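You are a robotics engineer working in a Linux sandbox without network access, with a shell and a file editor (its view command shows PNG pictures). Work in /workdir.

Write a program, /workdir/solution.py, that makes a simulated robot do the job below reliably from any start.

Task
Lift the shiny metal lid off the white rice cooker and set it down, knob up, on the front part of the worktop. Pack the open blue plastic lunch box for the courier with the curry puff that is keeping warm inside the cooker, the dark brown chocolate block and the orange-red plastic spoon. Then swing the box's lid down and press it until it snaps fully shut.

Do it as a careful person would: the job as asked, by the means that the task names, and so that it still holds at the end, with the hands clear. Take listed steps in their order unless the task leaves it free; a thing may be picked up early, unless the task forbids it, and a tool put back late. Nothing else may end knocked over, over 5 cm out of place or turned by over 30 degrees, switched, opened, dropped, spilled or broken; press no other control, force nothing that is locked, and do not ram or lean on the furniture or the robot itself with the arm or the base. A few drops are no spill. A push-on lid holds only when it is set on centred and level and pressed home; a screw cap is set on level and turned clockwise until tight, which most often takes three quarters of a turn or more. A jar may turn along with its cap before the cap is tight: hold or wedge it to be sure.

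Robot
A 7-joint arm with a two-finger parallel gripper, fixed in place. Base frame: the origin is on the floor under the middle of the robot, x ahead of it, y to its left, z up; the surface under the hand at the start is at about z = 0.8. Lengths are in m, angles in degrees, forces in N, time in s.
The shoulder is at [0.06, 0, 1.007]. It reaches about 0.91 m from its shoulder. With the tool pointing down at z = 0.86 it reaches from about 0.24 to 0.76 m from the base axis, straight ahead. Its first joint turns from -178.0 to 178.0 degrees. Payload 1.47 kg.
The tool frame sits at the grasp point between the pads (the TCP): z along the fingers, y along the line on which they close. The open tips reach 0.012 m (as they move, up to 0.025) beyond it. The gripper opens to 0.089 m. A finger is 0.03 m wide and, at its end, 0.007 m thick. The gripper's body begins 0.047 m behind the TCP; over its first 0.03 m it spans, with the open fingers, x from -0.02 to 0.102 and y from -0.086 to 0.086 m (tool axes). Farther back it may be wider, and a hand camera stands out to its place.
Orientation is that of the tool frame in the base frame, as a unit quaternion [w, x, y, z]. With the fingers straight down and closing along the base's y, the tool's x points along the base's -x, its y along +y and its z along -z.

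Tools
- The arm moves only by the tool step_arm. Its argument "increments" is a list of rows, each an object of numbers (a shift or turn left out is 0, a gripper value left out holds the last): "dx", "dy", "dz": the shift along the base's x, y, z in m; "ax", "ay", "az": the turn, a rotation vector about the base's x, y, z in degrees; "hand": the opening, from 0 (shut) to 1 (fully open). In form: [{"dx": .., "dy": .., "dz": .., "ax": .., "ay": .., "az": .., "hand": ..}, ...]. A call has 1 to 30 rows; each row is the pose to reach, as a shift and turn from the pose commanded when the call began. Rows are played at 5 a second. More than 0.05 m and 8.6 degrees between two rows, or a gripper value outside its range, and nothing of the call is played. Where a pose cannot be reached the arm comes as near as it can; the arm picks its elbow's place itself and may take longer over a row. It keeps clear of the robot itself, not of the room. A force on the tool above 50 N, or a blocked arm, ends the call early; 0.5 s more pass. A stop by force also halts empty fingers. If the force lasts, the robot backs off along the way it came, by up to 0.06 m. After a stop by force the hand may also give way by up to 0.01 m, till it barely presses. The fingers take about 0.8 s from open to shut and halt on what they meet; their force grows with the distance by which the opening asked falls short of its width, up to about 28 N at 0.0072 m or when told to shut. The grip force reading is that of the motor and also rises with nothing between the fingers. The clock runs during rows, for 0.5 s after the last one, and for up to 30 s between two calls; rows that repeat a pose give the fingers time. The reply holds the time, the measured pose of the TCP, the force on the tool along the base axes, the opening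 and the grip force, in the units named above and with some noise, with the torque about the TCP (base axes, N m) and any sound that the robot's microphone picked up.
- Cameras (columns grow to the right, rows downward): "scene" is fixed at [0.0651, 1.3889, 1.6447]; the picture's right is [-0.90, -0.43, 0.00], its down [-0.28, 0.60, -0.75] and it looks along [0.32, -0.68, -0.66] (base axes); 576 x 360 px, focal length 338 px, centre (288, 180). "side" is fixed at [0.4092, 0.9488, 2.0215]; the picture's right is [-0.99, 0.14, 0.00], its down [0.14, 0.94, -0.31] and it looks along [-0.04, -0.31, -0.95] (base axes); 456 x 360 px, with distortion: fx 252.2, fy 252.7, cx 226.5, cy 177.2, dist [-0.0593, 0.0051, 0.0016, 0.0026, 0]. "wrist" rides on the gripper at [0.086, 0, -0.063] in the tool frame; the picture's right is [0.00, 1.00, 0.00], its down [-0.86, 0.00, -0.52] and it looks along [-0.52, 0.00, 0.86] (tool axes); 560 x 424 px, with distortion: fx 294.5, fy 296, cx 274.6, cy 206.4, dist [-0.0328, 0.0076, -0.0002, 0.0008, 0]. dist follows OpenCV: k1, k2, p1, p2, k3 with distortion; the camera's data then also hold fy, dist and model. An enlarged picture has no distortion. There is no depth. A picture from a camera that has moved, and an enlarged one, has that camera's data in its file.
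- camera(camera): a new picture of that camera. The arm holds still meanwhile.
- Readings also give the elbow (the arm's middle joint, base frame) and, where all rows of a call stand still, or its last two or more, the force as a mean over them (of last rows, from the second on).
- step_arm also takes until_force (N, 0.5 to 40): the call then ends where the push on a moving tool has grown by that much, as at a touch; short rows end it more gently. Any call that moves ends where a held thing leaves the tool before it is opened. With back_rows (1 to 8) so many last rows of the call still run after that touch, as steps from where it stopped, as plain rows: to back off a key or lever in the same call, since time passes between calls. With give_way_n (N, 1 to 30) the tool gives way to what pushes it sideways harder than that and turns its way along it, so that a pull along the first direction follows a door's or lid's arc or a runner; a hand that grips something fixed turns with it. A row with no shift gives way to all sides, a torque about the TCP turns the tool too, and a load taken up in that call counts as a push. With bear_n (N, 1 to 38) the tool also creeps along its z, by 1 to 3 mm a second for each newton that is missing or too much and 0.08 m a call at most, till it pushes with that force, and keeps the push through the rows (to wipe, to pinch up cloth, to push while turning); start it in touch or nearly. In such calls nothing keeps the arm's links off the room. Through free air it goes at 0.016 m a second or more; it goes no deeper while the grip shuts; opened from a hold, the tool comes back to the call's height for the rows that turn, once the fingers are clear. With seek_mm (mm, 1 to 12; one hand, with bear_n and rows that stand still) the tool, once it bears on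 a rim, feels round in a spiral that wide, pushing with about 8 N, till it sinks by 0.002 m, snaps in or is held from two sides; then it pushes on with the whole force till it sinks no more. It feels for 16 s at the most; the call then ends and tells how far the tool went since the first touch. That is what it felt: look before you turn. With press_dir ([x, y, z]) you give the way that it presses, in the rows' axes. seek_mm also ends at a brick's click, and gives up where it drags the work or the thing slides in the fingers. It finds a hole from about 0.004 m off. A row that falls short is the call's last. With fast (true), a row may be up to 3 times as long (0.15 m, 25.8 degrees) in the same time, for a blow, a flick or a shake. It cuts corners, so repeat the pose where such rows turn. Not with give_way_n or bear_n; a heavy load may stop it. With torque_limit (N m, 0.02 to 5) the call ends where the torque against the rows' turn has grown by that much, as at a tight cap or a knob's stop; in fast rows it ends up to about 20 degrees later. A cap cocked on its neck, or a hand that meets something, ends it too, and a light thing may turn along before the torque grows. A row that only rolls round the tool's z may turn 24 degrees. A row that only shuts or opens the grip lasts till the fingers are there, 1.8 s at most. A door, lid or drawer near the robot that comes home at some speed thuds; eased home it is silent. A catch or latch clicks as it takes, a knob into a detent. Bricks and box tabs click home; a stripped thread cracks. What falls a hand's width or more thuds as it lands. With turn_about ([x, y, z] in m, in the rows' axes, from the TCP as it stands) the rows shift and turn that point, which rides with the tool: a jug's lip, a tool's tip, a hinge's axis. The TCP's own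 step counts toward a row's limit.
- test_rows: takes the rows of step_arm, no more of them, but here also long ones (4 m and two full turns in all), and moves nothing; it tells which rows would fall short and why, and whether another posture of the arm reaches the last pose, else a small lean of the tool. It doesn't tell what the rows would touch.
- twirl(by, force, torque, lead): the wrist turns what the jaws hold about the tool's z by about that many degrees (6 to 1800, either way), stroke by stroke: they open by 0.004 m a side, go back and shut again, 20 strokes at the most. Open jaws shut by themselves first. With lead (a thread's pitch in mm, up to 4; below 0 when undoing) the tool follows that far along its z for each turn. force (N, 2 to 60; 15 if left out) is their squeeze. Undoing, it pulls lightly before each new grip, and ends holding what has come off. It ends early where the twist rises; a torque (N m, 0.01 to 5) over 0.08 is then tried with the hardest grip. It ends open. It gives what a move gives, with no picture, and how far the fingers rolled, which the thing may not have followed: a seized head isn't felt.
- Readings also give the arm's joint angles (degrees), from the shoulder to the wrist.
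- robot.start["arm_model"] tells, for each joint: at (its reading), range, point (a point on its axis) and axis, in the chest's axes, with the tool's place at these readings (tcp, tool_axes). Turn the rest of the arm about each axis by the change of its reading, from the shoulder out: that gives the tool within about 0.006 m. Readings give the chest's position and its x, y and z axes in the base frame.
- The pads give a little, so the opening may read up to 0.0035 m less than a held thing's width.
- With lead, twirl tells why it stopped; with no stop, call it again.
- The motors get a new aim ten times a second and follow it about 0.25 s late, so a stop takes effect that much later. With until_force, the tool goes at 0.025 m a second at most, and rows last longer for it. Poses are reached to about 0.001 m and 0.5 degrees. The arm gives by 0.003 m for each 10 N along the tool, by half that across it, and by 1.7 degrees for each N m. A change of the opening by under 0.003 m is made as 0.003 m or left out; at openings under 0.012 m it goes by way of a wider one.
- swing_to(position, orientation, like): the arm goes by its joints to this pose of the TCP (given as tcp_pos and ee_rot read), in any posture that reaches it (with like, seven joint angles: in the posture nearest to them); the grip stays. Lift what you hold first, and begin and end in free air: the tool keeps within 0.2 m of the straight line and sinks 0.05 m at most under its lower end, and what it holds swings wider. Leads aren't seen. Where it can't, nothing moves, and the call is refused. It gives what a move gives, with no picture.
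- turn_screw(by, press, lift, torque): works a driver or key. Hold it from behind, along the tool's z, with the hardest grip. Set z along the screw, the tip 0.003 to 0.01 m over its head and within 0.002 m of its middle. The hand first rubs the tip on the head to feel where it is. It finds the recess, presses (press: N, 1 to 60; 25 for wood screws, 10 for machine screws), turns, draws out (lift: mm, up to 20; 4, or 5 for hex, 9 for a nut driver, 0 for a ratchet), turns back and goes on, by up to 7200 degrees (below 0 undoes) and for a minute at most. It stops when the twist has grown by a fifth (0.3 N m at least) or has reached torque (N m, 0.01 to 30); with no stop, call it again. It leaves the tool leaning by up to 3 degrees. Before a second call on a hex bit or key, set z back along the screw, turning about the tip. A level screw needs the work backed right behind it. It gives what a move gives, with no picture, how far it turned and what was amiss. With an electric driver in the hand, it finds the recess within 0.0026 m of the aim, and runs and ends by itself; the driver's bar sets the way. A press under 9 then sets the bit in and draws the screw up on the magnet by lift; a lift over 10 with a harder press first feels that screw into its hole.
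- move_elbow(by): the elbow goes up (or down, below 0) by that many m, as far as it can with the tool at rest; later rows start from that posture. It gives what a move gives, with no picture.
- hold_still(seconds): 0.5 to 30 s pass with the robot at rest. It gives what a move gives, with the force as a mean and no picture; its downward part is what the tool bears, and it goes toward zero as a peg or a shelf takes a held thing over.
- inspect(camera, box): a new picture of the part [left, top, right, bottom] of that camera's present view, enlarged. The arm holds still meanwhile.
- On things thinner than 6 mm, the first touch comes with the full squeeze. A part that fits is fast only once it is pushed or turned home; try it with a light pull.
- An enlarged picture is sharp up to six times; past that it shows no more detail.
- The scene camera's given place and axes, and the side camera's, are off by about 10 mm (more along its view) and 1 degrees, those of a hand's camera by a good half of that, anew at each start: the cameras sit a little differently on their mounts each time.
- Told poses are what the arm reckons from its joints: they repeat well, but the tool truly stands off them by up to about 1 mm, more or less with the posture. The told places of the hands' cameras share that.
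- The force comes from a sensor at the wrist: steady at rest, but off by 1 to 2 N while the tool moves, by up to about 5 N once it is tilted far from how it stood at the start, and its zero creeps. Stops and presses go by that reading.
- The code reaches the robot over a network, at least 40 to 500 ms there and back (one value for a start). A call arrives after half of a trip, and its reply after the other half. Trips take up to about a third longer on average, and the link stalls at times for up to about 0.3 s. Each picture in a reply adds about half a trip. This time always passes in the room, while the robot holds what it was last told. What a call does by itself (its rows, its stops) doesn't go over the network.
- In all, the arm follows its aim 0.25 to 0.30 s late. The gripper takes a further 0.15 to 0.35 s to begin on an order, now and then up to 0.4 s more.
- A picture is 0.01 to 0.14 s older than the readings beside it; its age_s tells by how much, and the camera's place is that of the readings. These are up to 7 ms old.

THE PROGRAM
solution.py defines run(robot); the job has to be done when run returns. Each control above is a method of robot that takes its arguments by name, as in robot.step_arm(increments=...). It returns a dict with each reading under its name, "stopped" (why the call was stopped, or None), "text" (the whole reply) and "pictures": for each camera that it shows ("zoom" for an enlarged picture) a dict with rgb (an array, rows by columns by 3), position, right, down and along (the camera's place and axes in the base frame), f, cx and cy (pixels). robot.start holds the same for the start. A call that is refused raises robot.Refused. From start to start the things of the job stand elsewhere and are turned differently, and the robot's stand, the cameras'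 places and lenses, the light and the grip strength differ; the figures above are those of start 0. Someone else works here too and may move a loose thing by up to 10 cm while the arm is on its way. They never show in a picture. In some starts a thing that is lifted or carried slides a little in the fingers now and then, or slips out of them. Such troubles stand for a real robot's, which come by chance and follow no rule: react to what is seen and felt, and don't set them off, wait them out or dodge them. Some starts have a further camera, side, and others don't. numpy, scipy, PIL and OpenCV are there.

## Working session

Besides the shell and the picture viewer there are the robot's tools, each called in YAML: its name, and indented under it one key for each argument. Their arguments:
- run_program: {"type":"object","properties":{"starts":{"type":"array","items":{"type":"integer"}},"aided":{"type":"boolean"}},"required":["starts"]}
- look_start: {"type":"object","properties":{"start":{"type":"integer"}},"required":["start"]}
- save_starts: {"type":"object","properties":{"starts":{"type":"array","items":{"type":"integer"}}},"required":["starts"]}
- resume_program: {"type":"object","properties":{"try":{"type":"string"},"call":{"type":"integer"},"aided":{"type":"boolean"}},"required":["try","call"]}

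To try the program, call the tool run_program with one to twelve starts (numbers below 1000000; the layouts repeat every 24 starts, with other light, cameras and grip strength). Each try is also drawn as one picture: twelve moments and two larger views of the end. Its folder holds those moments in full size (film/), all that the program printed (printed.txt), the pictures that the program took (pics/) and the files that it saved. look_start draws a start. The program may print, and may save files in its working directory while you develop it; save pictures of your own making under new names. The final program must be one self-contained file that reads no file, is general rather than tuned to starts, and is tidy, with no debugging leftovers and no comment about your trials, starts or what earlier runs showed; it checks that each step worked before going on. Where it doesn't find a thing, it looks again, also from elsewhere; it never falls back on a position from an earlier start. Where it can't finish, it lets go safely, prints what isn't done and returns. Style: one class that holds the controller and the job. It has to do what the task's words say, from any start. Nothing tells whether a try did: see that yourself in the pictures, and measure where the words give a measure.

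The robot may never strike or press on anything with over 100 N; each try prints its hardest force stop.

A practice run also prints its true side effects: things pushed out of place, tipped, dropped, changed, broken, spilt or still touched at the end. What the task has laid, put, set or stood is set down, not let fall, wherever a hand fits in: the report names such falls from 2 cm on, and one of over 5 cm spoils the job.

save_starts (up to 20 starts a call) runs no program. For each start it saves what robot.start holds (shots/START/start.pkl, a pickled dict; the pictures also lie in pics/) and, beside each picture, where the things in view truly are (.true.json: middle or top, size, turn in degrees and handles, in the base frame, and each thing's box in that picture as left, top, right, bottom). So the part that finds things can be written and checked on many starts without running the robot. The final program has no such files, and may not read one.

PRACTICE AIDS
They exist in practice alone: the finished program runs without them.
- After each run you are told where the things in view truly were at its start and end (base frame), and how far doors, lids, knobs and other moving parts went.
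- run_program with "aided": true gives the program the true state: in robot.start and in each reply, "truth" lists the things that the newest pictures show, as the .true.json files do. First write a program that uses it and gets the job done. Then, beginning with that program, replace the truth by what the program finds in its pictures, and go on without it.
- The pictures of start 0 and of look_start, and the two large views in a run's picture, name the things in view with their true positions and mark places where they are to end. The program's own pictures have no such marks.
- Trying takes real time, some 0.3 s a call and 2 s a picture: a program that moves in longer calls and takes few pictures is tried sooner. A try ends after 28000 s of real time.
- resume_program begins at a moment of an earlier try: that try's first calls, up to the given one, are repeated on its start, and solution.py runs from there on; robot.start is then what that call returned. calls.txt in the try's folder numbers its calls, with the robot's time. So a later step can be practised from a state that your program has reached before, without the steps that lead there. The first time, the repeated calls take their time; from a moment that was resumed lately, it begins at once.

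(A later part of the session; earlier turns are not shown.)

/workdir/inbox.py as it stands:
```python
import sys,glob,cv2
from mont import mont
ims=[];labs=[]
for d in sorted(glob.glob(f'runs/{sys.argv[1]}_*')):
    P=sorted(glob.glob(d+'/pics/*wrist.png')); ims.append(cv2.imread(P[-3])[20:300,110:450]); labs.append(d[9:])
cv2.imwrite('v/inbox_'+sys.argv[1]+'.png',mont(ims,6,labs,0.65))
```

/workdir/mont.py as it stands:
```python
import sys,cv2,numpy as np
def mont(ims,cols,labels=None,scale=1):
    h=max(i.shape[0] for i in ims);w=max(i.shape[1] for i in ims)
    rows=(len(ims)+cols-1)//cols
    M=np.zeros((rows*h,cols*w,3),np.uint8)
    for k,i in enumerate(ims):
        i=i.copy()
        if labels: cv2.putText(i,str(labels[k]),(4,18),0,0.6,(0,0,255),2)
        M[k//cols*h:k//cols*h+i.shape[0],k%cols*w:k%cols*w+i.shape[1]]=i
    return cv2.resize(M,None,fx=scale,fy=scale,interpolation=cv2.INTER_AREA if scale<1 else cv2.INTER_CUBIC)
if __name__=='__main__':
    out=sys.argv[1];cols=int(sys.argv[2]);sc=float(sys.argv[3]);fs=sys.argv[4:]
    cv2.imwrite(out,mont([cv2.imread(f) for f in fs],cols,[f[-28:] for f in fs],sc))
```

run_program:
  starts: [179,180,181,182,183,184,185,186,187,188,189,190]

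```text
start 179: the program ran to its end; ended at 306 s after 120 calls; force stops 0; side effects: none; picture: runs/047_start179/film.png
truly, at the start (base frame, m): rice cooker lid middle [0.69, 0.295, 0.982], turned -135.0 degrees; worktop top [0.4, 0.63, 0.8], turned 180.0 degrees; lunch box top [0.283, 0.117, 0.804], turned -84.0 degrees; chocolate block middle [0.436, 0.61, 0.81], turned 49.0 degrees; soup spoon middle [0.315, 0.628, 0.803], turned -121.0 degrees; lunch box lid middle [0.394, 0.128, 0.91], turned to 105.0 degrees (shut 0.0, open 105.0); mixer whisk middle [0.547, 0.05, 1.078], turned to -0.0 degrees (shut 0.0, open 360.0); dispenser tap middle [0.402, -0.19, 1.231], turned to 0.0 degrees (shut 0.0, open 60.0); mixer head middle [0.729, 0.05, 1.142], turned to 52.0 degrees (shut 0.0, open 52.0); lunch box middle [0.283, 0.117, 0.821], turned -84.0 degrees; mixer bowl middle [0.691, -0.205, 1.293], turned -120.0 degrees; stand mixer middle [0.65, 0.05, 0.924], turned -90.0 degrees; mixer speed dial middle [0.755, -0.029, 0.93], turned to 0.0 degrees (shut 0.0, open 120.0)
truly, at the end (base frame, m): rice cooker lid middle [0.395, 0.41, 0.828], turned -44.0 degrees; worktop top [0.4, 0.63, 0.8], turned 180.0 degrees; lunch box top [0.285, 0.118, 0.804], turned -85.0 degrees; chocolate block middle [0.258, 0.167, 0.814], turned -92.0 degrees; soup spoon middle [0.311, 0.121, 0.807], turned -84.0 degrees; lunch box lid middle [0.283, 0.118, 0.867], turned to -0.0 degrees (shut 0.0, open 105.0); lunch box middle [0.285, 0.118, 0.821], turned -85.0 degrees; mixer whisk middle [0.547, 0.05, 1.078], turned to -0.0 degrees (shut 0.0, open 360.0); dispenser tap middle [0.402, -0.19, 1.231], turned to 0.0 degrees (shut 0.0, open 60.0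)
truly, parts that move: lunch box lid turns from 0 (shut) to 105 (open) degrees: 105 at the start, -0 to 105 on the way, -0 at the end; mixer whisk turns from 0 (shut) to 360 (open) degrees: -0 at the start, -0 to -0 on the way, -0 at the end; dispenser tap turns from 0 (shut) to 60 (open) degrees: 0 at the start, 0 to 0 on the way, 0 at the end; mixer head turns from 0 (shut) to 52 (open) degrees: 52 at the start, 52 to 52 on the way, 52 at the end; mixer speed dial turns from 0 (shut) to 120 (open) degrees: 0 at the start, 0 to 0 on the way, 0 at the end; water temperature dial turns from 0 (shut) to 240 (open) degrees: 0 at the start, 0 to 0 on the way, 0 at the end; cook lever turns from 0 (shut) to 16 (open) degrees: -0 at the start, -0 to -0 on the way, -0 at the end; cutlery unit top drawer slides from 0 (shut) to 380 (open) mm: 0 at the start, 0 to 0 on the way, 0 at the end
The lunch box is packed and shut.

start 180: the program ran to its end; ended at 298 s after 125 calls; force stops 0; side effects: none; picture: runs/047_start180/film.png
truly, at the start (base frame, m): rice cooker lid middle [0.69, 0.245, 0.982], turned -135.0 degrees; worktop top [0.4, 0.58, 0.8], turned 180.0 degrees; lunch box top [0.352, 0.385, 0.804], turned 113.0 degrees; chocolate block middle [0.272, 0.562, 0.81], turned 41.0 degrees; soup spoon middle [0.398, 0.64, 0.803], turned -146.0 degrees; lunch box lid middle [0.249, 0.342, 0.91], turned to 105.0 degrees (shut 0.0, open 105.0); lunch box middle [0.352, 0.385, 0.821], turned 113.0 degrees
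truly, at the end (base frame, m): rice cooker lid middle [0.35, 0.135, 0.828], turned -131.0 degrees; worktop top [0.4, 0.58, 0.8], turned 180.0 degrees; lunch box top [0.352, 0.385, 0.804], turned 113.0 degrees; chocolate block middle [0.389, 0.347, 0.814], turned 12.0 degrees; soup spoon middle [0.327, 0.374, 0.807], turned 113.0 degrees; lunch box lid middle [0.355, 0.386, 0.867], turned to -0.0 degrees (shut 0.0, open 105.0); lunch box middle [0.352, 0.385, 0.821], turned 113.0 degrees; cook lever middle [0.598, 0.337, 0.871], turned to -0.0 degrees (shut 0.0, open 16.0); canister lid middle [0.735, 0.44, 1.045], turned 180.0 degrees; mango middle [0.621, 0.626, 0.888], turned -160.0 degrees; mango middle [0.629, 0.584, 0.837], turned 165.0 degrees; green canister middle [0.735, 0.44, 0.92], turned 180.0 degrees; rice cooker pot middle [0.69, 0.245, 0.899], turned -135.0 degrees; rice cooker middle [0.687, 0.248, 0.875], turned -135.0 degrees; mango middle [0.587, 0.679, 0.842], turned -92.0 degrees; blue basin middle [0.625, 0.655, 0.849], turned 180.0 degrees
truly, parts that move: lunch box lid turns from 0 (shut) to 105 (open) degrees: 105 at the start, -0 to 105 on the way, -0 at the end; mixer whisk turns from 0 (shut) to 360 (open) degrees: -0 at the start, -0 to -0 on the way, -0 at the end; cook lever turns from 0 (shut) to 16 (open) degrees: -0 at the start, -0 to -0 on the way, -0 at the end; mixer head turns from 0 (shut) to 52 (open) degrees: 52 at the start, 52 to 52 on the way, 52 at the end; cutlery unit top drawer slides from 0 (shut) to 380 (open) mm: 0 at the start, 0 to 0 on the way, 0 at the end; water temperature dial turns from 0 (shut) to 240 (open) degrees: 0 at the start, 0 to 0 on the way, 0 at the end; dispenser tap turns from 0 (shut) to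 60 (open) degrees: 0 at the start, 0 to 0 on the way, 0 at the end; pot cupboard left door turns from 0 (shut) to 92 (open) degrees: 0 at the start, 0 to 0 on the way, 0 at the end
The lunch box is packed and shut.

start 181: the program ran to its end; ended at 348 s after 142 calls; force stops 0; side effects: rice lid was dropped, not set down; rice cooker lid was let fall 10 cm into its place; picture: runs/047_start181/film.png
truly, at the start (base frame, m): rice cooker lid middle [0.69, 0.295, 0.982], turned -135.0 degrees; worktop top [0.4, 0.63, 0.8], turned 180.0 degrees; lunch box top [0.284, 0.119, 0.804], turned -83.0 degrees; chocolate block middle [0.244, 0.491, 0.81], turned 94.0 degrees; soup spoon middle [0.265, 0.382, 0.803], turned 131.0 degrees; lunch box lid middle [0.395, 0.132, 0.91], turned to 105.0 degrees (shut 0.0, open 105.0); mixer whisk middle [0.547, 0.05, 1.078], turned to -0.0 degrees (shut 0.0, open 360.0); dispenser tap middle [0.402, -0.19, 1.231], turned to 0.0 degrees (shut 0.0, open 60.0); lunch box middle [0.284, 0.119, 0.821], turned -83.0 degrees
truly, at the end (base frame, m): rice cooker lid middle [0.542, 0.267, 0.903], turned -110.0 degrees; worktop top [0.4, 0.63, 0.8], turned 180.0 degrees; lunch box top [0.284, 0.119, 0.804], turned -83.0 degrees; chocolate block middle [0.244, 0.491, 0.81], turned 94.0 degrees; soup spoon middle [0.265, 0.382, 0.803], turned 131.0 degrees; lunch box lid middle [0.395, 0.132, 0.91], turned to 105.0 degrees (shut 0.0, open 105.0); canister lid middle [0.735, 0.49, 1.045], turned 180.0 degrees; cook lever middle [0.598, 0.387, 0.871], turned to -0.0 degrees (shut 0.0, open 16.0); mango middle [0.62, 0.677, 0.888], turned -160.0 degrees; mango middle [0.629, 0.634, 0.837], turned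 165.0 degrees; green canister middle [0.735, 0.49, 0.92], turned 180.0 degrees; mango middle [0.587, 0.729, 0.842], turned -92.0 degrees; blue basin middle [0.625, 0.705, 0.849], turned 180.0 degrees; sea salt jar middle [0.83, 0.525, 1.117], turned -115.0 degrees; cinnamon jar middle [0.83, 0.47, 1.115], turned -122.0 degrees; paprika jar middle [0.83, 0.58, 1.102], turned -125.0 degrees
truly, parts that move: lunch box lid turns from 0 (shut) to 105 (open) degrees: 105 at the start, 105 to 105 on the way, 105 at the end; mixer whisk turns from 0 (shut) to 360 (open) degrees: -0 at the start, -0 to -0 on the way, -0 at the end; dispenser tap turns from 0 (shut) to 60 (open) degrees: 0 at the start, 0 to 0 on the way, 0 at the end; mixer head turns from 0 (shut) to 52 (open) degrees: 52 at the start, 52 to 52 on the way, 52 at the end; cook lever turns from 0 (shut) to 16 (open) degrees: -0 at the start, -0 to -0 on the way, -0 at the end
move_lid: stopped in row 6: the held thing left the tool; the commanded pose is now the measured one
move_lid: cannot find the lid
move_lid: cannot find the lid
move_lid: cannot find the lid
move_lid: cannot find the lid
move_lid: cannot find the lid
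move_lid: cannot find the lid
move_lid: cannot find the lid
Giving up: cannot find the lid
Not done: set the cooker's lid down, pack the curry puff, pack the chocolate, pack the spoon, shut the box

start 182: the program ran to its end; ended at 297 s after 133 calls; force stops 0; side effects: none; picture: runs/047_start182/film.png
truly, at the start (base frame, m): rice cooker lid middle [0.696, -0.35, 0.982], turned 180.0 degrees; worktop top [0.728, 0.092, 0.8], turned 135.0 degrees; lunch box top [0.345, -0.123, 0.804], turned -137.0 degrees; chocolate block middle [0.52, -0.222, 0.81], turned 30.0 degrees; soup spoon middle [0.542, 0.023, 0.803], turned -176.0 degrees; lunch box lid middle [0.422, -0.205, 0.91], turned to 105.0 degrees (shut 0.0, open 105.0); lunch box middle [0.345, -0.123, 0.821], turned -137.0 degrees
truly, at the end (base frame, m): rice cooker lid middle [0.764, 0.2, 0.828], turned -96.0 degrees; worktop top [0.728, 0.092, 0.8], turned 135.0 degrees; lunch box top [0.349, -0.125, 0.804], turned -137.0 degrees; chocolate block middle [0.368, -0.076, 0.814], turned -20.0 degrees; soup spoon middle [0.367, -0.145, 0.807], turned -137.0 degrees; lunch box lid middle [0.347, -0.124, 0.867], turned to -0.0 degrees (shut 0.0, open 105.0); lunch box middle [0.349, -0.125, 0.821], turned -137.0 degrees; mixer whisk middle [0.422, -0.422, 1.078], turned to -0.0 degrees (shut 0.0, open 360.0); cook lever middle [0.696, -0.22, 0.871], turned to -0.0 degrees (shut 0.0, open 16.0)
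truly, parts that move: lunch box lid turns from 0 (shut) to 105 (open) degrees: 105 at the start, -0 to 105 on the way, -0 at the end; mixer whisk turns from 0 (shut) to 360 (open) degrees: -0 at the start, -0 to -0 on the way, -0 at the end; mixer head turns from 0 (shut) to 52 (open) degrees: 52 at the start, 52 to 52 on the way, 52 at the end; cook lever turns from 0 (shut) to 16 (open) degrees: -0 at the start, -0 to -0 on the way, -0 at the end; pot cupboard left door turns from 0 (shut) to 92 (open) degrees: 0 at the start, 0 to 0 on the way, 0 at the end; cutlery unit top drawer slides from 0 (shut) to 380 (open) mm: 0 at the start, 0 to 0 on the way, 0 at the end; pot cupboard right door turns from 0 (shut) to 92 (open) degrees: 0 at the start, 0 to 0 on the way, 0 at the end
The lunch box is packed and shut.

start 183: the program ran to its end; ended at 287 s after 124 calls; force stops 0; side effects: none; picture: runs/047_start183/film.png
truly, at the start (base frame, m): rice cooker lid middle [0.69, 0.295, 0.982], turned -135.0 degrees; worktop top [0.4, 0.63, 0.8], turned 180.0 degrees; lunch box top [0.3, 0.306, 0.804], turned -109.0 degrees; chocolate block middle [0.474, 0.411, 0.81], turned 140.0 degrees; soup spoon middle [0.379, 0.699, 0.803], turned -50.0 degrees; lunch box lid middle [0.406, 0.269, 0.91], turned to 105.0 degrees (shut 0.0, open 105.0); mixer whisk middle [0.547, 0.05, 1.078], turned to -0.0 degrees (shut 0.0, open 360.0); mixer head middle [0.729, 0.05, 1.142], turned to 52.0 degrees (shut 0.0, open 52.0); cook lever middle [0.598, 0.387, 0.871], turned to -0.0 degrees (shut 0.0, open 16.0); rice cooker pot middle [0.69, 0.295, 0.899], turned -135.0 degrees; lunch box middle [0.3, 0.306, 0.821], turned -109.0 degrees; rice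 cooker middle [0.687, 0.298, 0.875], turned -135.0 degrees; garlic powder jar middle [0.83, 0.253, 1.097], turned -117.0 degrees; almond drop bottle middle [0.835, 0.197, 1.16], turned -125.0 degrees; baking soda jar middle [0.835, 0.197, 1.085], turned -125.0 degrees; coriander seed jar middle [0.83, 0.305, 1.122], turned -113.0 degrees
truly, at the end (base frame, m): rice cooker lid middle [0.349, 0.536, 0.828], turned -9.0 degrees; worktop top [0.4, 0.63, 0.8], turned 180.0 degrees; lunch box top [0.306, 0.307, 0.804], turned -110.0 degrees; chocolate block middle [0.304, 0.361, 0.814], turned -141.0 degrees; soup spoon middle [0.328, 0.292, 0.807], turned 75.0 degrees; lunch box lid middle [0.303, 0.308, 0.867], turned to -0.0 degrees (shut 0.0, open 105.0); lunch box middle [0.306, 0.307, 0.821], turned -110.0 degrees; cook lever middle [0.598, 0.387, 0.871], turned to -0.0 degrees (shut 0.0, open 16.0); mixer whisk middle [0.547, 0.05, 1.078], turned to -0.0 degrees (shut 0.0, open 360.0)
truly, parts that move: lunch box lid turns from 0 (shut) to 105 (open) degrees: 105 at the start, -0 to 105 on the way, -0 at the end; mixer whisk turns from 0 (shut) to 360 (open) degrees: -0 at the start, -0 to -0 on the way, -0 at the end; mixer head turns from 0 (shut) to 52 (open) degrees: 52 at the start, 52 to 52 on the way, 52 at the end; cook lever turns from 0 (shut) to 16 (open) degrees: -0 at the start, -0 to -0 on the way, -0 at the end; dispenser tap turns from 0 (shut) to 60 (open) degrees: 0 at the start, 0 to 0 on the way, 0 at the end; water temperature dial turns from 0 (shut) to 240 (open) degrees: 0 at the start, 0 to 0 on the way, 0 at the end; pot cupboard right door turns from 0 (shut) to 92 (open) degrees: 0 at the start, 0 to 0 on the way, 0 at the end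; cutlery unit top drawer slides from 0 (shut) to 380 (open) mm: 0 at the start, 0 to 0 on the way, 0 at the end
The lunch box is packed and shut.

start 184: the program ran to its end; ended at 305 s after 125 calls; force stops 0; side effects: none; picture: runs/047_start184/film.png
truly, at the start (base frame, m): rice cooker lid middle [0.74, 0.245, 0.982], turned -135.0 degrees; worktop top [0.45, 0.58, 0.8], turned 180.0 degrees; lunch box top [0.424, 0.32, 0.804], turned 163.0 degrees; chocolate block middle [0.396, 0.546, 0.81], turned 161.0 degrees; soup spoon middle [0.394, 0.468, 0.803], turned -166.0 degrees; lunch box lid middle [0.392, 0.213, 0.91], turned to 105.0 degrees (shut 0.0, open 105.0); mixer whisk middle [0.597, 0.0, 1.078], turned to -0.0 degrees (shut 0.0, open 360.0); water temperature dial middle [0.405, -0.24, 1.165], turned to 0.0 degrees (shut 0.0, open 240.0); dispenser tap middle [0.452, -0.24, 1.231], turned to 0.0 degrees (shut 0.0, open 60.0); lunch box middle [0.424, 0.32, 0.821], turned 163.0 degrees
truly, at the end (base frame, m): rice cooker lid middle [0.398, 0.719, 0.828], turned -70.0 degrees; worktop top [0.45, 0.58, 0.8], turned 180.0 degrees; lunch box top [0.425, 0.32, 0.804], turned 163.0 degrees; chocolate block middle [0.48, 0.323, 0.814], turned -45.0 degrees; soup spoon middle [0.417, 0.292, 0.807], turned 163.0 degrees; lunch box lid middle [0.425, 0.323, 0.867], turned to -0.0 degrees (shut 0.0, open 105.0); lunch box middle [0.425, 0.32, 0.821], turned 163.0 degrees; cook lever middle [0.648, 0.337, 0.871], turned to -0.0 degrees (shut 0.0, open 16.0); canister lid middle [0.785, 0.44, 1.045], turned 180.0 degrees; rice cooker pot middle [0.74, 0.245, 0.899], turned -135.0 degrees; rice cooker middle [0.737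, 0.248, 0.875], turned -135.0 degrees; green canister middle [0.785, 0.44, 0.92], turned 180.0 degrees; mango middle [0.671, 0.626, 0.888], turned -160.0 degrees; mango middle [0.679, 0.584, 0.837], turned 165.0 degrees; mixer whisk middle [0.597, 0.0, 1.078], turned to -0.0 degrees (shut 0.0, open 360.0); mango middle [0.637, 0.679, 0.842], turned -92.0 degrees
truly, parts that move: lunch box lid turns from 0 (shut) to 105 (open) degrees: 105 at the start, -0 to 105 on the way, -0 at the end; mixer whisk turns from 0 (shut) to 360 (open) degrees: -0 at the start, -0 to -0 on the way, -0 at the end; water temperature dial turns from 0 (shut) to 240 (open) degrees: 0 at the start, 0 to 0 on the way, 0 at the end; dispenser tap turns from 0 (shut) to 60 (open) degrees: 0 at the start, 0 to 0 on the way, 0 at the end; mixer head turns from 0 (shut) to 52 (open) degrees: 52 at the start, 52 to 52 on the way, 52 at the end; cook lever turns from 0 (shut) to 16 (open) degrees: -0 at the start, -0 to -0 on the way, -0 at the end; pot cupboard left door turns from 0 (shut) to 92 (open) degrees: 0 at the start, 0 to 0 on the way, 0 at the end; pot cupboard right door turns from 0 (shut) to 92 (open) degrees: 0 at the start, 0 to 0 on the way, 0 at the end
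The lunch box is packed and shut.

start 185: the program ran to its end; ended at 338 s after 124 calls; force stops 0; side effects: none; picture: runs/047_start185/film.png
truly, at the start (base frame, m): rice cooker lid middle [0.732, -0.315, 0.982], turned 180.0 degrees; worktop top [0.764, 0.127, 0.8], turned 135.0 degrees; lunch box top [0.517, 0.013, 0.804], turned -103.0 degrees; chocolate block middle [0.71, -0.034, 0.81], turned 164.0 degrees; soup spoon middle [0.723, 0.135, 0.803], turned -82.0 degrees; lunch box lid middle [0.626, -0.012, 0.91], turned to 105.0 degrees (shut 0.0, open 105.0); mixer whisk middle [0.457, -0.387, 1.078], turned to -0.0 degrees (shut 0.0, open 360.0); water temperature dial middle [0.152, -0.421, 1.165], turned to 0.0 degrees (shut 0.0, open 240.0); lunch box middle [0.517, 0.013, 0.821], turned -103.0 degrees
truly, at the end (base frame, m): rice cooker lid middle [0.401, -0.19, 0.828], turned -119.0 degrees; worktop top [0.764, 0.127, 0.8], turned 135.0 degrees; lunch box top [0.52, 0.013, 0.804], turned -103.0 degrees; chocolate block middle [0.51, 0.066, 0.814], turned -161.0 degrees; soup spoon middle [0.537, 0.01, 0.807], turned -97.0 degrees; lunch box lid middle [0.517, 0.014, 0.867], turned to -0.0 degrees (shut 0.0, open 105.0); lunch box middle [0.52, 0.013, 0.821], turned -103.0 degrees; cook lever middle [0.732, -0.185, 0.871], turned to -0.0 degrees (shut 0.0, open 16.0); mixer whisk middle [0.457, -0.387, 1.078], turned to -0.0 degrees (shut 0.0, open 360.0)
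truly, parts that move: lunch box lid turns from 0 (shut) to 105 (open) degrees: 105 at the start, -0 to 105 on the way, -0 at the end; mixer whisk turns from 0 (shut) to 360 (open) degrees: -0 at the start, -0 to -0 on the way, -0 at the end; water temperature dial turns from 0 (shut) to 240 (open) degrees: 0 at the start, 0 to 0 on the way, 0 at the end; cook lever turns from 0 (shut) to 16 (open) degrees: -0 at the start, -0 to -0 on the way, -0 at the end; mixer head turns from 0 (shut) to 52 (open) degrees: 52 at the start, 52 to 52 on the way, 52 at the end; cutlery unit top drawer slides from 0 (shut) to 380 (open) mm: 0 at the start, 0 to 0 on the way, 0 at the end; pot cupboard right door turns from 0 (shut) to 92 (open) degrees: 0 at the start, 0 to 0 on the way, 0 at the end; pot cupboard left door turns from 0 (shut) to 92 (open) degrees: 0 at the start, 0 to 0 on the way, 0 at the end
The lunch box is packed and shut.

start 186: the program ran to its end; ended at 318 s after 120 calls; force stops 0; side effects: none; picture: runs/047_start186/film.png
truly, at the start (base frame, m): rice cooker lid middle [0.69, 0.245, 0.982], turned -135.0 degrees; worktop top [0.4, 0.58, 0.8], turned 180.0 degrees; lunch box top [0.288, 0.332, 0.804], turned 102.0 degrees; chocolate block middle [0.409, 0.658, 0.81], turned 62.0 degrees; soup spoon middle [0.283, 0.653, 0.803], turned -42.0 degrees; lunch box lid middle [0.179, 0.309, 0.91], turned to 105.0 degrees (shut 0.0, open 105.0); lunch box middle [0.288, 0.332, 0.821], turned 102.0 degrees
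truly, at the end (base frame, m): rice cooker lid middle [0.46, 0.445, 0.828], turned -88.0 degrees; worktop top [0.4, 0.58, 0.8], turned 180.0 degrees; lunch box top [0.288, 0.332, 0.804], turned 102.0 degrees; chocolate block middle [0.317, 0.288, 0.814], turned -12.0 degrees; soup spoon middle [0.261, 0.326, 0.807], turned 101.0 degrees; lunch box lid middle [0.291, 0.333, 0.867], turned to -0.0 degrees (shut 0.0, open 105.0); lunch box middle [0.288, 0.332, 0.821], turned 102.0 degrees; cook lever middle [0.598, 0.337, 0.871], turned to -0.0 degrees (shut 0.0, open 16.0); rice cooker pot middle [0.69, 0.245, 0.899], turned -135.0 degrees; mixer whisk middle [0.547, 0.0, 1.078], turned to -0.0 degrees (shut 0.0, open 360.0); rice cooker middle [0.687, 0.248, 0.875], turned -135.0 degrees; canister lid middle [0.735, 0.44, 1.045], turned 180.0 degrees; green canister middle [0.735, 0.44, 0.92], turned 180.0 degrees; mango middle [0.629, 0.584, 0.837], turned 165.0 degrees; mango middle [0.621, 0.626, 0.888], turned -160.0 degrees
truly, parts that move: lunch box lid turns from 0 (shut) to 105 (open) degrees: 105 at the start, -0 to 105 on the way, -0 at the end; mixer whisk turns from 0 (shut) to 360 (open) degrees: -0 at the start, -0 to -0 on the way, -0 at the end; cook lever turns from 0 (shut) to 16 (open) degrees: -0 at the start, -0 to -0 on the way, -0 at the end; mixer head turns from 0 (shut) to 52 (open) degrees: 52 at the start, 52 to 52 on the way, 52 at the end; pot cupboard left door turns from 0 (shut) to 92 (open) degrees: 0 at the start, 0 to 0 on the way, 0 at the end
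The lunch box is packed and shut.

start 187: the program ran to its end; ended at 340 s after 150 calls; force stops 0; side effects: none; picture: runs/047_start187/film.png
truly, at the start (base frame, m): rice cooker lid middle [0.69, 0.195, 0.982], turned -135.0 degrees; worktop top [0.4, 0.53, 0.8], turned 180.0 degrees; lunch box top [0.339, 0.187, 0.804], turned -162.0 degrees; chocolate block middle [0.394, 0.529, 0.81], turned -100.0 degrees; soup spoon middle [0.291, 0.351, 0.803], turned 19.0 degrees; lunch box lid middle [0.373, 0.081, 0.91], turned to 105.0 degrees (shut 0.0, open 105.0); lunch box middle [0.339, 0.187, 0.821], turned -162.0 degrees; cook lever middle [0.598, 0.287, 0.871], turned to -0.0 degrees (shut 0.0, open 16.0)
truly, at the end (base frame, m): rice cooker lid middle [0.371, 0.727, 0.828], turned -67.0 degrees; worktop top [0.4, 0.53, 0.8], turned 180.0 degrees; lunch box top [0.339, 0.188, 0.804], turned -162.0 degrees; chocolate block middle [0.38, 0.225, 0.814], turned 140.0 degrees; soup spoon middle [0.347, 0.16, 0.807], turned 23.0 degrees; lunch box lid middle [0.339, 0.19, 0.867], turned to -0.0 degrees (shut 0.0, open 105.0); lunch box middle [0.339, 0.188, 0.821], turned -162.0 degrees; cook lever middle [0.598, 0.287, 0.871], turned to -0.0 degrees (shut 0.0, open 16.0); mixer whisk middle [0.547, -0.05, 1.078], turned to -0.0 degrees (shut 0.0, open 360.0); rice cooker pot middle [0.69, 0.195, 0.899], turned -135.0 degrees; rice cooker middle [0.687, 0.198, 0.875], turned -135.0 degrees; canister lid middle [0.735, 0.39, 1.045], turned 180.0 degrees
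truly, parts that move: lunch box lid turns from 0 (shut) to 105 (open) degrees: 105 at the start, -0 to 105 on the way, -0 at the end; cook lever turns from 0 (shut) to 16 (open) degrees: -0 at the start, -0 to -0 on the way, -0 at the end; mixer whisk turns from 0 (shut) to 360 (open) degrees: -0 at the start, -0 to -0 on the way, -0 at the end; mixer head turns from 0 (shut) to 52 (open) degrees: 52 at the start, 52 to 52 on the way, 52 at the end; dispenser tap turns from 0 (shut) to 60 (open) degrees: 0 at the start, 0 to 0 on the way, 0 at the end; water temperature dial turns from 0 (shut) to 240 (open) degrees: 0 at the start, 0 to 0 on the way, 0 at the end; pot cupboard right door turns from 0 (shut) to 92 (open) degrees: 0 at the start, 0 to 0 on the way, 0 at the end; cutlery unit top drawer slides from 0 (shut) to 380 (open) mm: 0 at the start, 0 to 0 on the way, 0 at the end
pack: lost the chocolate
The lunch box is packed and shut.

start 188: the program ran to its end; ended at 298 s after 125 calls; force stops 0; side effects: none; picture: runs/047_start188/film.png
truly, at the start (base frame, m): rice cooker lid middle [0.74, 0.245, 0.982], turned -135.0 degrees; worktop top [0.45, 0.58, 0.8], turned 180.0 degrees; lunch box top [0.382, 0.059, 0.804], turned 37.0 degrees; chocolate block middle [0.528, 0.479, 0.81], turned 18.0 degrees; soup spoon middle [0.341, 0.48, 0.803], turned 76.0 degrees; lunch box lid middle [0.314, 0.148, 0.91], turned to 105.0 degrees (shut 0.0, open 105.0)
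truly, at the end (base frame, m): rice cooker lid middle [0.406, 0.714, 0.828], turned -71.0 degrees; worktop top [0.45, 0.58, 0.8], turned 180.0 degrees; lunch box top [0.382, 0.059, 0.804], turned 37.0 degrees; chocolate block middle [0.433, 0.073, 0.814], turned 112.0 degrees; soup spoon middle [0.365, 0.082, 0.807], turned -144.0 degrees; lunch box lid middle [0.384, 0.057, 0.867], turned to -0.0 degrees (shut 0.0, open 105.0); mixer whisk middle [0.597, 0.0, 1.078], turned to -0.0 degrees (shut 0.0, open 360.0); lunch box middle [0.382, 0.059, 0.821], turned 37.0 degrees; water temperature dial middle [0.405, -0.24, 1.165], turned to 0.0 degrees (shut 0.0, open 240.0); dispenser tap middle [0.452, -0.24, 1.231], turned to 0.0 degrees (shut 0.0, open 60.0); mixer head middle [0.779, 0.0, 1.142], turned to 52.0 degrees (shut 0.0, open 52.0); stand mixer middle [0.7, 0.0, 0.924], turned -90.0 degrees; rice cooker cord middle [0.736, 0.128, 0.812]; rice cooker pot middle [0.74, 0.245, 0.899], turned -135.0 degrees; cook lever middle [0.648, 0.337, 0.871], turned to -0.0 degrees (shut 0.0, open 16.0); rice cooker middle [0.737, 0.248, 0.875], turned -135.0 degrees
truly, parts that move: lunch box lid turns from 0 (shut) to 105 (open) degrees: 105 at the start, -0 to 105 on the way, -0 at the end; mixer whisk turns from 0 (shut) to 360 (open) degrees: -0 at the start, -0 to -0 on the way, -0 at the end; water temperature dial turns from 0 (shut) to 240 (open) degrees: 0 at the start, 0 to 0 on the way, 0 at the end; dispenser tap turns from 0 (shut) to 60 (open) degrees: 0 at the start, 0 to 0 on the way, 0 at the end; mixer head turns from 0 (shut) to 52 (open) degrees: 52 at the start, 52 to 52 on the way, 52 at the end; cook lever turns from 0 (shut) to 16 (open) degrees: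 -0 at the start, -0 to -0 on the way, -0 at the end
The lunch box is packed and shut.

start 189: the program ran to its end; ended at 333 s after 130 calls; force stops 0; side effects: none; picture: runs/047_start189/film.png
truly, at the start (base frame, m): rice cooker lid middle [0.69, 0.295, 0.982], turned -135.0 degrees; worktop top [0.4, 0.63, 0.8], turned 180.0 degrees; lunch box top [0.381, 0.148, 0.804], turned -78.0 degrees; chocolate block middle [0.365, 0.528, 0.81], turned 21.0 degrees; soup spoon middle [0.319, 0.702, 0.803], turned 129.0 degrees; lunch box lid middle [0.49, 0.172, 0.91], turned to 105.0 degrees (shut 0.0, open 105.0); mixer whisk middle [0.547, 0.05, 1.078], turned to -0.0 degrees (shut 0.0, open 360.0); water temperature dial middle [0.355, -0.19, 1.165], turned to 0.0 degrees (shut 0.0, open 240.0); dispenser tap middle [0.402, -0.19, 1.231], turned to 0.0 degrees (shut 0.0, open 60.0); mixer head middle [0.729, 0.05, 1.142], turned to 52.0 degrees (shut 0.0, open 52.0); lunch box middle [0.381, 0.148, 0.821], turned -78.0 degrees; stand mixer middle [0.65, 0.05, 0.924], turned -90.0 degrees; mixer bowl middle [0.691, -0.205, 1.293], turned -120.0 degrees
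truly, at the end (base frame, m): rice cooker lid middle [0.4, 0.394, 0.828], turned -66.0 degrees; worktop top [0.4, 0.63, 0.8], turned 180.0 degrees; lunch box top [0.386, 0.151, 0.804], turned -79.0 degrees; chocolate block middle [0.357, 0.196, 0.814], turned -110.0 degrees; soup spoon middle [0.413, 0.157, 0.807], turned -79.0 degrees; lunch box lid middle [0.383, 0.151, 0.867], turned to -0.0 degrees (shut 0.0, open 105.0); mixer whisk middle [0.547, 0.05, 1.078], turned to -0.0 degrees (shut 0.0, open 360.0); lunch box middle [0.386, 0.151, 0.821], turned -79.0 degrees; water temperature dial middle [0.355, -0.19, 1.165], turned to 0.0 degrees (shut 0.0, open 240.0); cook lever middle [0.598, 0.387, 0.871], turned to -0.0 degrees (shut 0.0, open 16.0); mixer head middle [0.729, 0.05, 1.142], turned to 52.0 degrees (shut 0.0, open 52.0); rice cooker pot middle [0.69, 0.295, 0.899], turned -135.0 degrees; rice cooker cord middle [0.686, 0.178, 0.812]; rice cooker middle [0.687, 0.298, 0.875], turned -135.0 degrees; stand mixer middle [0.65, 0.05, 0.924], turned -90.0 degrees
truly, parts that move: lunch box lid turns from 0 (shut) to 105 (open) degrees: 105 at the start, -0 to 105 on the way, -0 at the end; mixer whisk turns from 0 (shut) to 360 (open) degrees: -0 at the start, -0 to -0 on the way, -0 at the end; water temperature dial turns from 0 (shut) to 240 (open) degrees: 0 at the start, 0 to 0 on the way, 0 at the end; dispenser tap turns from 0 (shut) to 60 (open) degrees: 0 at the start, 0 to 0 on the way, 0 at the end; mixer head turns from 0 (shut) to 52 (open) degrees: 52 at the start, 52 to 52 on the way, 52 at the end; cook lever turns from 0 (shut) to 16 (open) degrees: -0 at the start, -0 to -0 on the way, -0 at the end; cutlery unit top drawer slides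 from 0 (shut) to 380 (open) mm: 0 at the start, 0 to 0 on the way, 0 at the end; pot cupboard left door turns from 0 (shut) to 92 (open) degrees: 0 at the start, 0 to 0 on the way, 0 at the end
The lunch box is packed and shut.

start 190: the program ran to its end; ended at 366 s after 155 calls; force stops 0; side effects: none; picture: runs/047_start190/film.png
truly, at the start (base frame, m): rice cooker lid middle [0.69, 0.295, 0.982], turned -135.0 degrees; worktop top [0.4, 0.63, 0.8], turned 180.0 degrees; lunch box top [0.352, 0.248, 0.804], turned 115.0 degrees; chocolate block middle [0.26, 0.435, 0.81], turned 36.0 degrees; soup spoon middle [0.305, 0.71, 0.803], turned -76.0 degrees; lunch box lid middle [0.25, 0.201, 0.91], turned to 105.0 degrees (shut 0.0, open 105.0); mixer whisk middle [0.547, 0.05, 1.078], turned to -0.0 degrees (shut 0.0, open 360.0); lunch box middle [0.352, 0.248, 0.821], turned 115.0 degrees; cook lever middle [0.598, 0.387, 0.871], turned to -0.0 degrees (shut 0.0, open 16.0); rice cooker pot middle [0.69, 0.295, 0.899], turned -135.0 degrees
truly, at the end (base frame, m): rice cooker lid middle [0.449, 0.511, 0.828], turned -109.0 degrees; worktop top [0.4, 0.63, 0.8], turned 180.0 degrees; lunch box top [0.352, 0.248, 0.804], turned 115.0 degrees; chocolate block middle [0.39, 0.21, 0.814], turned 60.0 degrees; soup spoon middle [0.326, 0.237, 0.807], turned 115.0 degrees; lunch box lid middle [0.355, 0.249, 0.867], turned to -0.0 degrees (shut 0.0, open 105.0); lunch box middle [0.352, 0.248, 0.821], turned 115.0 degrees; mixer whisk middle [0.547, 0.05, 1.078], turned to -0.0 degrees (shut 0.0, open 360.0); cook lever middle [0.598, 0.387, 0.871], turned to -0.0 degrees (shut 0.0, open 16.0); rice cooker pot middle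 [0.69, 0.295, 0.899], turned -135.0 degrees; rice cooker middle [0.687, 0.298, 0.875], turned -135.0 degrees; rice cooker cord middle [0.686, 0.179, 0.812]; canister lid middle [0.735, 0.49, 1.045], turned 180.0 degrees; mixer head middle [0.729, 0.05, 1.142], turned to 52.0 degrees (shut 0.0, open 52.0); stand mixer middle [0.65, 0.05, 0.924], turned -90.0 degrees; green canister middle [0.735, 0.49, 0.92], turned 180.0 degrees
truly, parts that move: lunch box lid turns from 0 (shut) to 105 (open) degrees: 105 at the start, -0 to 105 on the way, -0 at the end; mixer whisk turns from 0 (shut) to 360 (open) degrees: -0 at the start, -0 to -0 on the way, -0 at the end; cook lever turns from 0 (shut) to 16 (open) degrees: -0 at the start, -0 to -0 on the way, -0 at the end; water temperature dial turns from 0 (shut) to 240 (open) degrees: 0 at the start, 0 to 0 on the way, 0 at the end; dispenser tap turns from 0 (shut) to 60 (open) degrees: 0 at the start, 0 to 0 on the way, 0 at the end; mixer head turns from 0 (shut) to 52 (open) degrees: 52 at the start, 52 to 52 on the way, 52 at the end; pot cupboard right door turns from 0 (shut) to 92 (open) degrees: 0 at the start, 0 to 0 on the way, 0 at the end; pot cupboard left door turns from 0 (shut) to 92 (open) degrees: 0 at the start, 0 to 0 on the way, 0 at the end
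pack: stopped in row 3: the held thing left the tool; the commanded pose is now the measured one
pack: lost the spoon
The lunch box is packed and shut.
```

```bash
cd /workdir && md5sum solution.py && cp solution.py final_95d18a33.py; python3 inbox.py 047; ls runs/047_start181 runs/047_start181/pics | head -80; cat runs/047_start181/calls.txt | cut -c1-200 | sed -n 1,45p
```

```text
95d18a33fc90a95e0b54b8d590ca9b5a  solution.py
runs/047_start181:
calls.txt
film
film.png
pics
printed.txt
solution.py

runs/047_start181/pics:
000_scene.json
000_scene.png
000_side.json
000_side.png
000_wrist.json
000_wrist.png
005_wrist.json
005_wrist.png
007_wrist.json
007_wrist.png
010_wrist.json
010_wrist.png
012_wrist.json
012_wrist.png
015_wrist.json
015_wrist.png
020_wrist.json
020_wrist.png
024_wrist.json
024_wrist.png
028_wrist.json
028_wrist.png
031_wrist.json
031_wrist.png
043_wrist.json
043_wrist.png
045_wrist.json
045_wrist.png
051_wrist.json
051_wrist.png
056_wrist.json
056_wrist.png
059_wrist.json
059_wrist.png
064_wrist.json
064_wrist.png
067_wrist.json
067_wrist.png
072_wrist.json
072_wrist.png
077_wrist.json
077_wrist.png
080_wrist.json
080_wrist.png
085_wrist.json
085_wrist.png
087_wrist.json
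087_wrist.png
092_wrist.json
092_wrist.png
097_wrist.json
097_wrist.png
100_wrist.json
100_wrist.png
105_wrist.json
105_wrist.png
107_wrist.json
107_wrist.png
112_wrist.json
112_wrist.png
117_wrist.json
117_wrist.png
119_wrist.json
119_wrist.png
124_wrist.json
124_wrist.png
126_wrist.json
126_wrist.png
131_wrist.json
131_wrist.png
136_wrist.json
1 1.6 s step_arm
2 3.3 s step_arm
3 7.2 s swing_to
4 7.6 s camera
5 9.2 s swing_to
6 9.6 s camera
7 13.0 s swing_to
8 13.5 s camera
9 16.8 s swing_to
10 17.3 s camera
11 20.7 s swing_to
12 21.2 s camera
13 26.2 s step_arm
14 28.9 s step_arm
15 30.4 s swing_to
16 30.9 s camera
17 36.8 s step_arm
18 38.2 s swing_to
19 38.7 s camera
20 46.0 s step_arm
21 48.4 s step_arm
22 48.8 s camera
23 52.7 s step_arm
24 53.2 s camera
25 57.3 s step_arm
26 59.9 s step_arm
27 61.9 s step_arm
28 63.6 s step_arm
29 67.0 s step_arm
30 68.9 s hold_still
31 71.7 s step_arm
32 75.5 s step_arm
33 75.9 s camera
34 79.7 s step_arm
35 80.1 s camera
36 84.5 s step_arm
37 87.6 s step_arm
38 90.0 s swing_to
39 90.5 s camera
40 94.4 s step_arm
41 97.4 s step_arm
42 99.8 s swing_to
43 100.2 s camera
44 104.4 s step_arm
45 104.8 s camera
```

View /workdir/runs/047_start181/film.png

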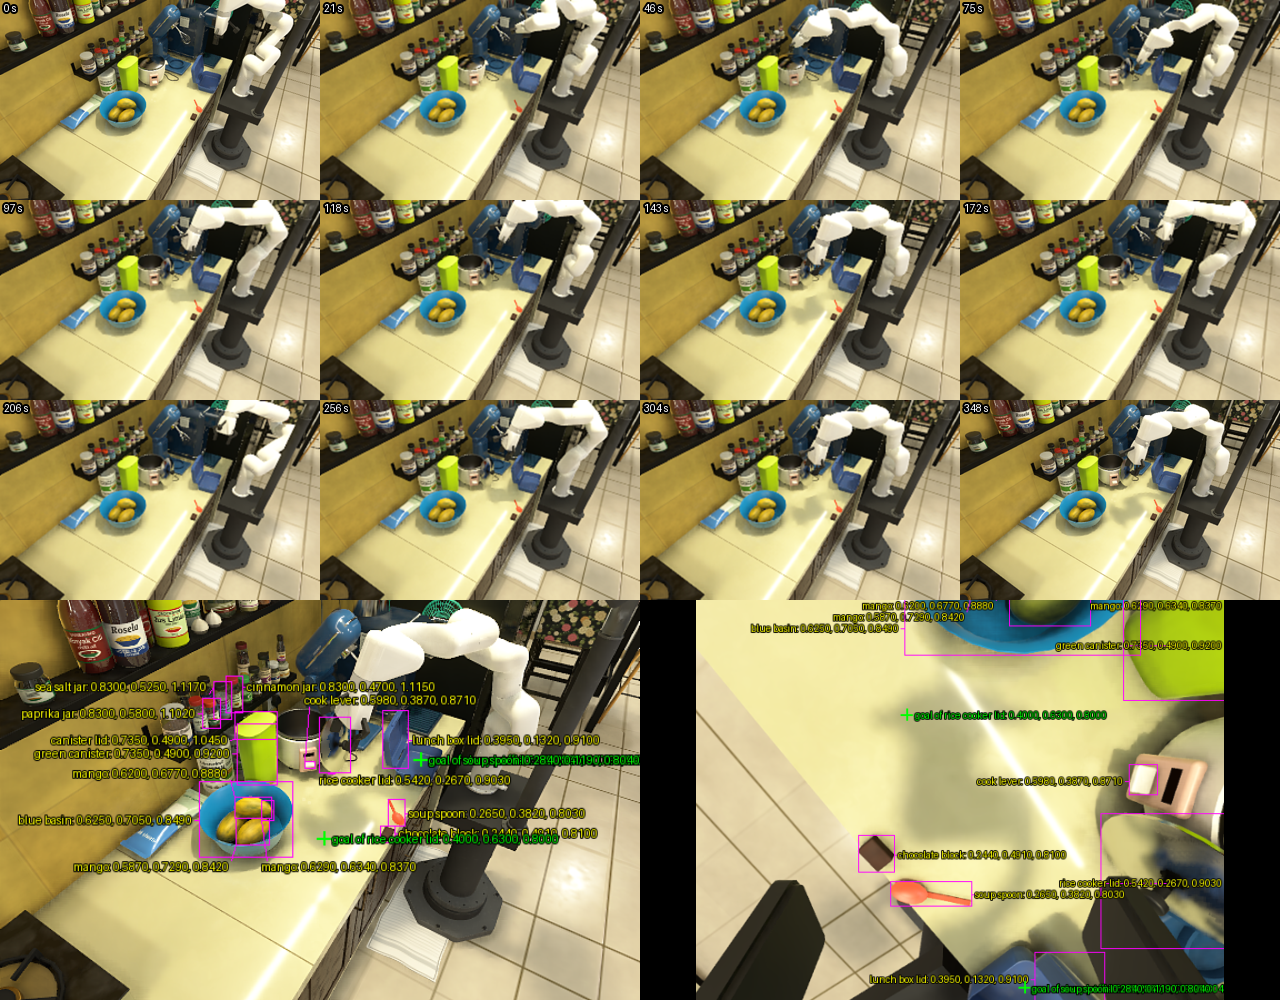

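View /workdir/v/inbox_047.png

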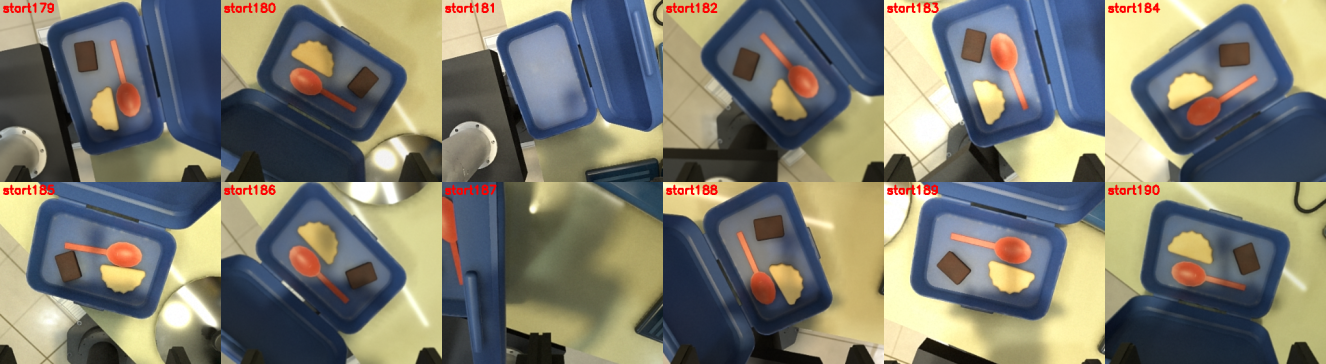

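```bash
cd /workdir && cat offpics.py; cat dropper.py; python3 - <<'E'
import cv2,glob,numpy as np
fs=sorted(glob.glob('runs/047_start181/pics/*_wrist.png'))
print([f[-13:-10] for f in fs])
ims=[cv2.imread(f) for f in fs[8:14]]
cv2.imwrite('v/l181.png',np.vstack([np.hstack(ims[:3]),np.hstack(ims[3:6])]))
E
```

```text
# offline packer from the pictures of a run of the final build
import glob,json,numpy as np,cv2,solution as S,off
cam0=off.START['pictures']['wrist']; l0=S.LunchPacker(off.R)
A0=l0.rot.T@np.column_stack([cam0[a] for a in('right','down','along')]); P0=l0.camera_place
def view(f):
    p=json.load(open(f)); p['rgb']=cv2.imread(f[:-5]+'.png')[...,::-1].copy()
    ax=np.column_stack([p[a] for a in('right','down','along')]); rot=ax@A0.T
    u,_,vt=np.linalg.svd(rot); rot=u@vt
    v=S.make_view(p,(np.array(p['position'])-rot@P0,rot)); v.name=f.split('/')[-1][:3]; return v
def packer(d):
    vs=[view(f) for f in sorted(glob.glob(d+'/pics/*_wrist.json'))]
    l=S.LunchPacker(off.R); l.views=l.calibrate(vs[:6]); l.inward,l.edge=S.front_edge(l.views); l.all=vs
    return l


class Dropper(Dev):
    def pick(self, name):
        super().pick(name)
        self.done = getattr(self, 'done', set())
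        if name in ('chocolate', 'spoon') and name not in self.done:
            self.done.add(name)
            rng = np.random.default_rng(int(self.robot.start['pictures']['wrist']['rgb'].sum()) % 100000 + len(name))
            lid = self.things['lid']
            r, a = rng.uniform(0.055, 0.1), azimuth(self.open_end) + np.pi * rng.integers(2) + rng.uniform(-0.6, 0.6)
            self.withdraw()
            rot = spin(azimuth(lid.at - self.shoulder) - azimuth(self.pos - self.shoulder)) @ self.rot
            goal = lid.at + heading(a) * r + UP * 0.065 - rot @ self.load.foot
            self.travel(goal + UP * 0.03, rot)
            self.touch(goal - UP * 0.025, rot, 2)
            print(f'released {name} on purpose at r {r:.3f}')
            self.grip(self.reply['grip_width'] + 0.02)
            self.shift(UP * 0.04)
            raise RuntimeError('released')

def run(robot):
    Dropper(robot).run()
['000', '005', '007', '010', '012', '015', '020', '024', '028', '031', '043', '045', '051', '056', '059', '064', '067', '072', '077', '080', '085', '087', '092', '097', '100', '105', '107', '112', '117', '119', '124', '126', '131', '136', '138', '143', '145', '150', '154', '157', '161', '163', '168', '172', '175']
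```

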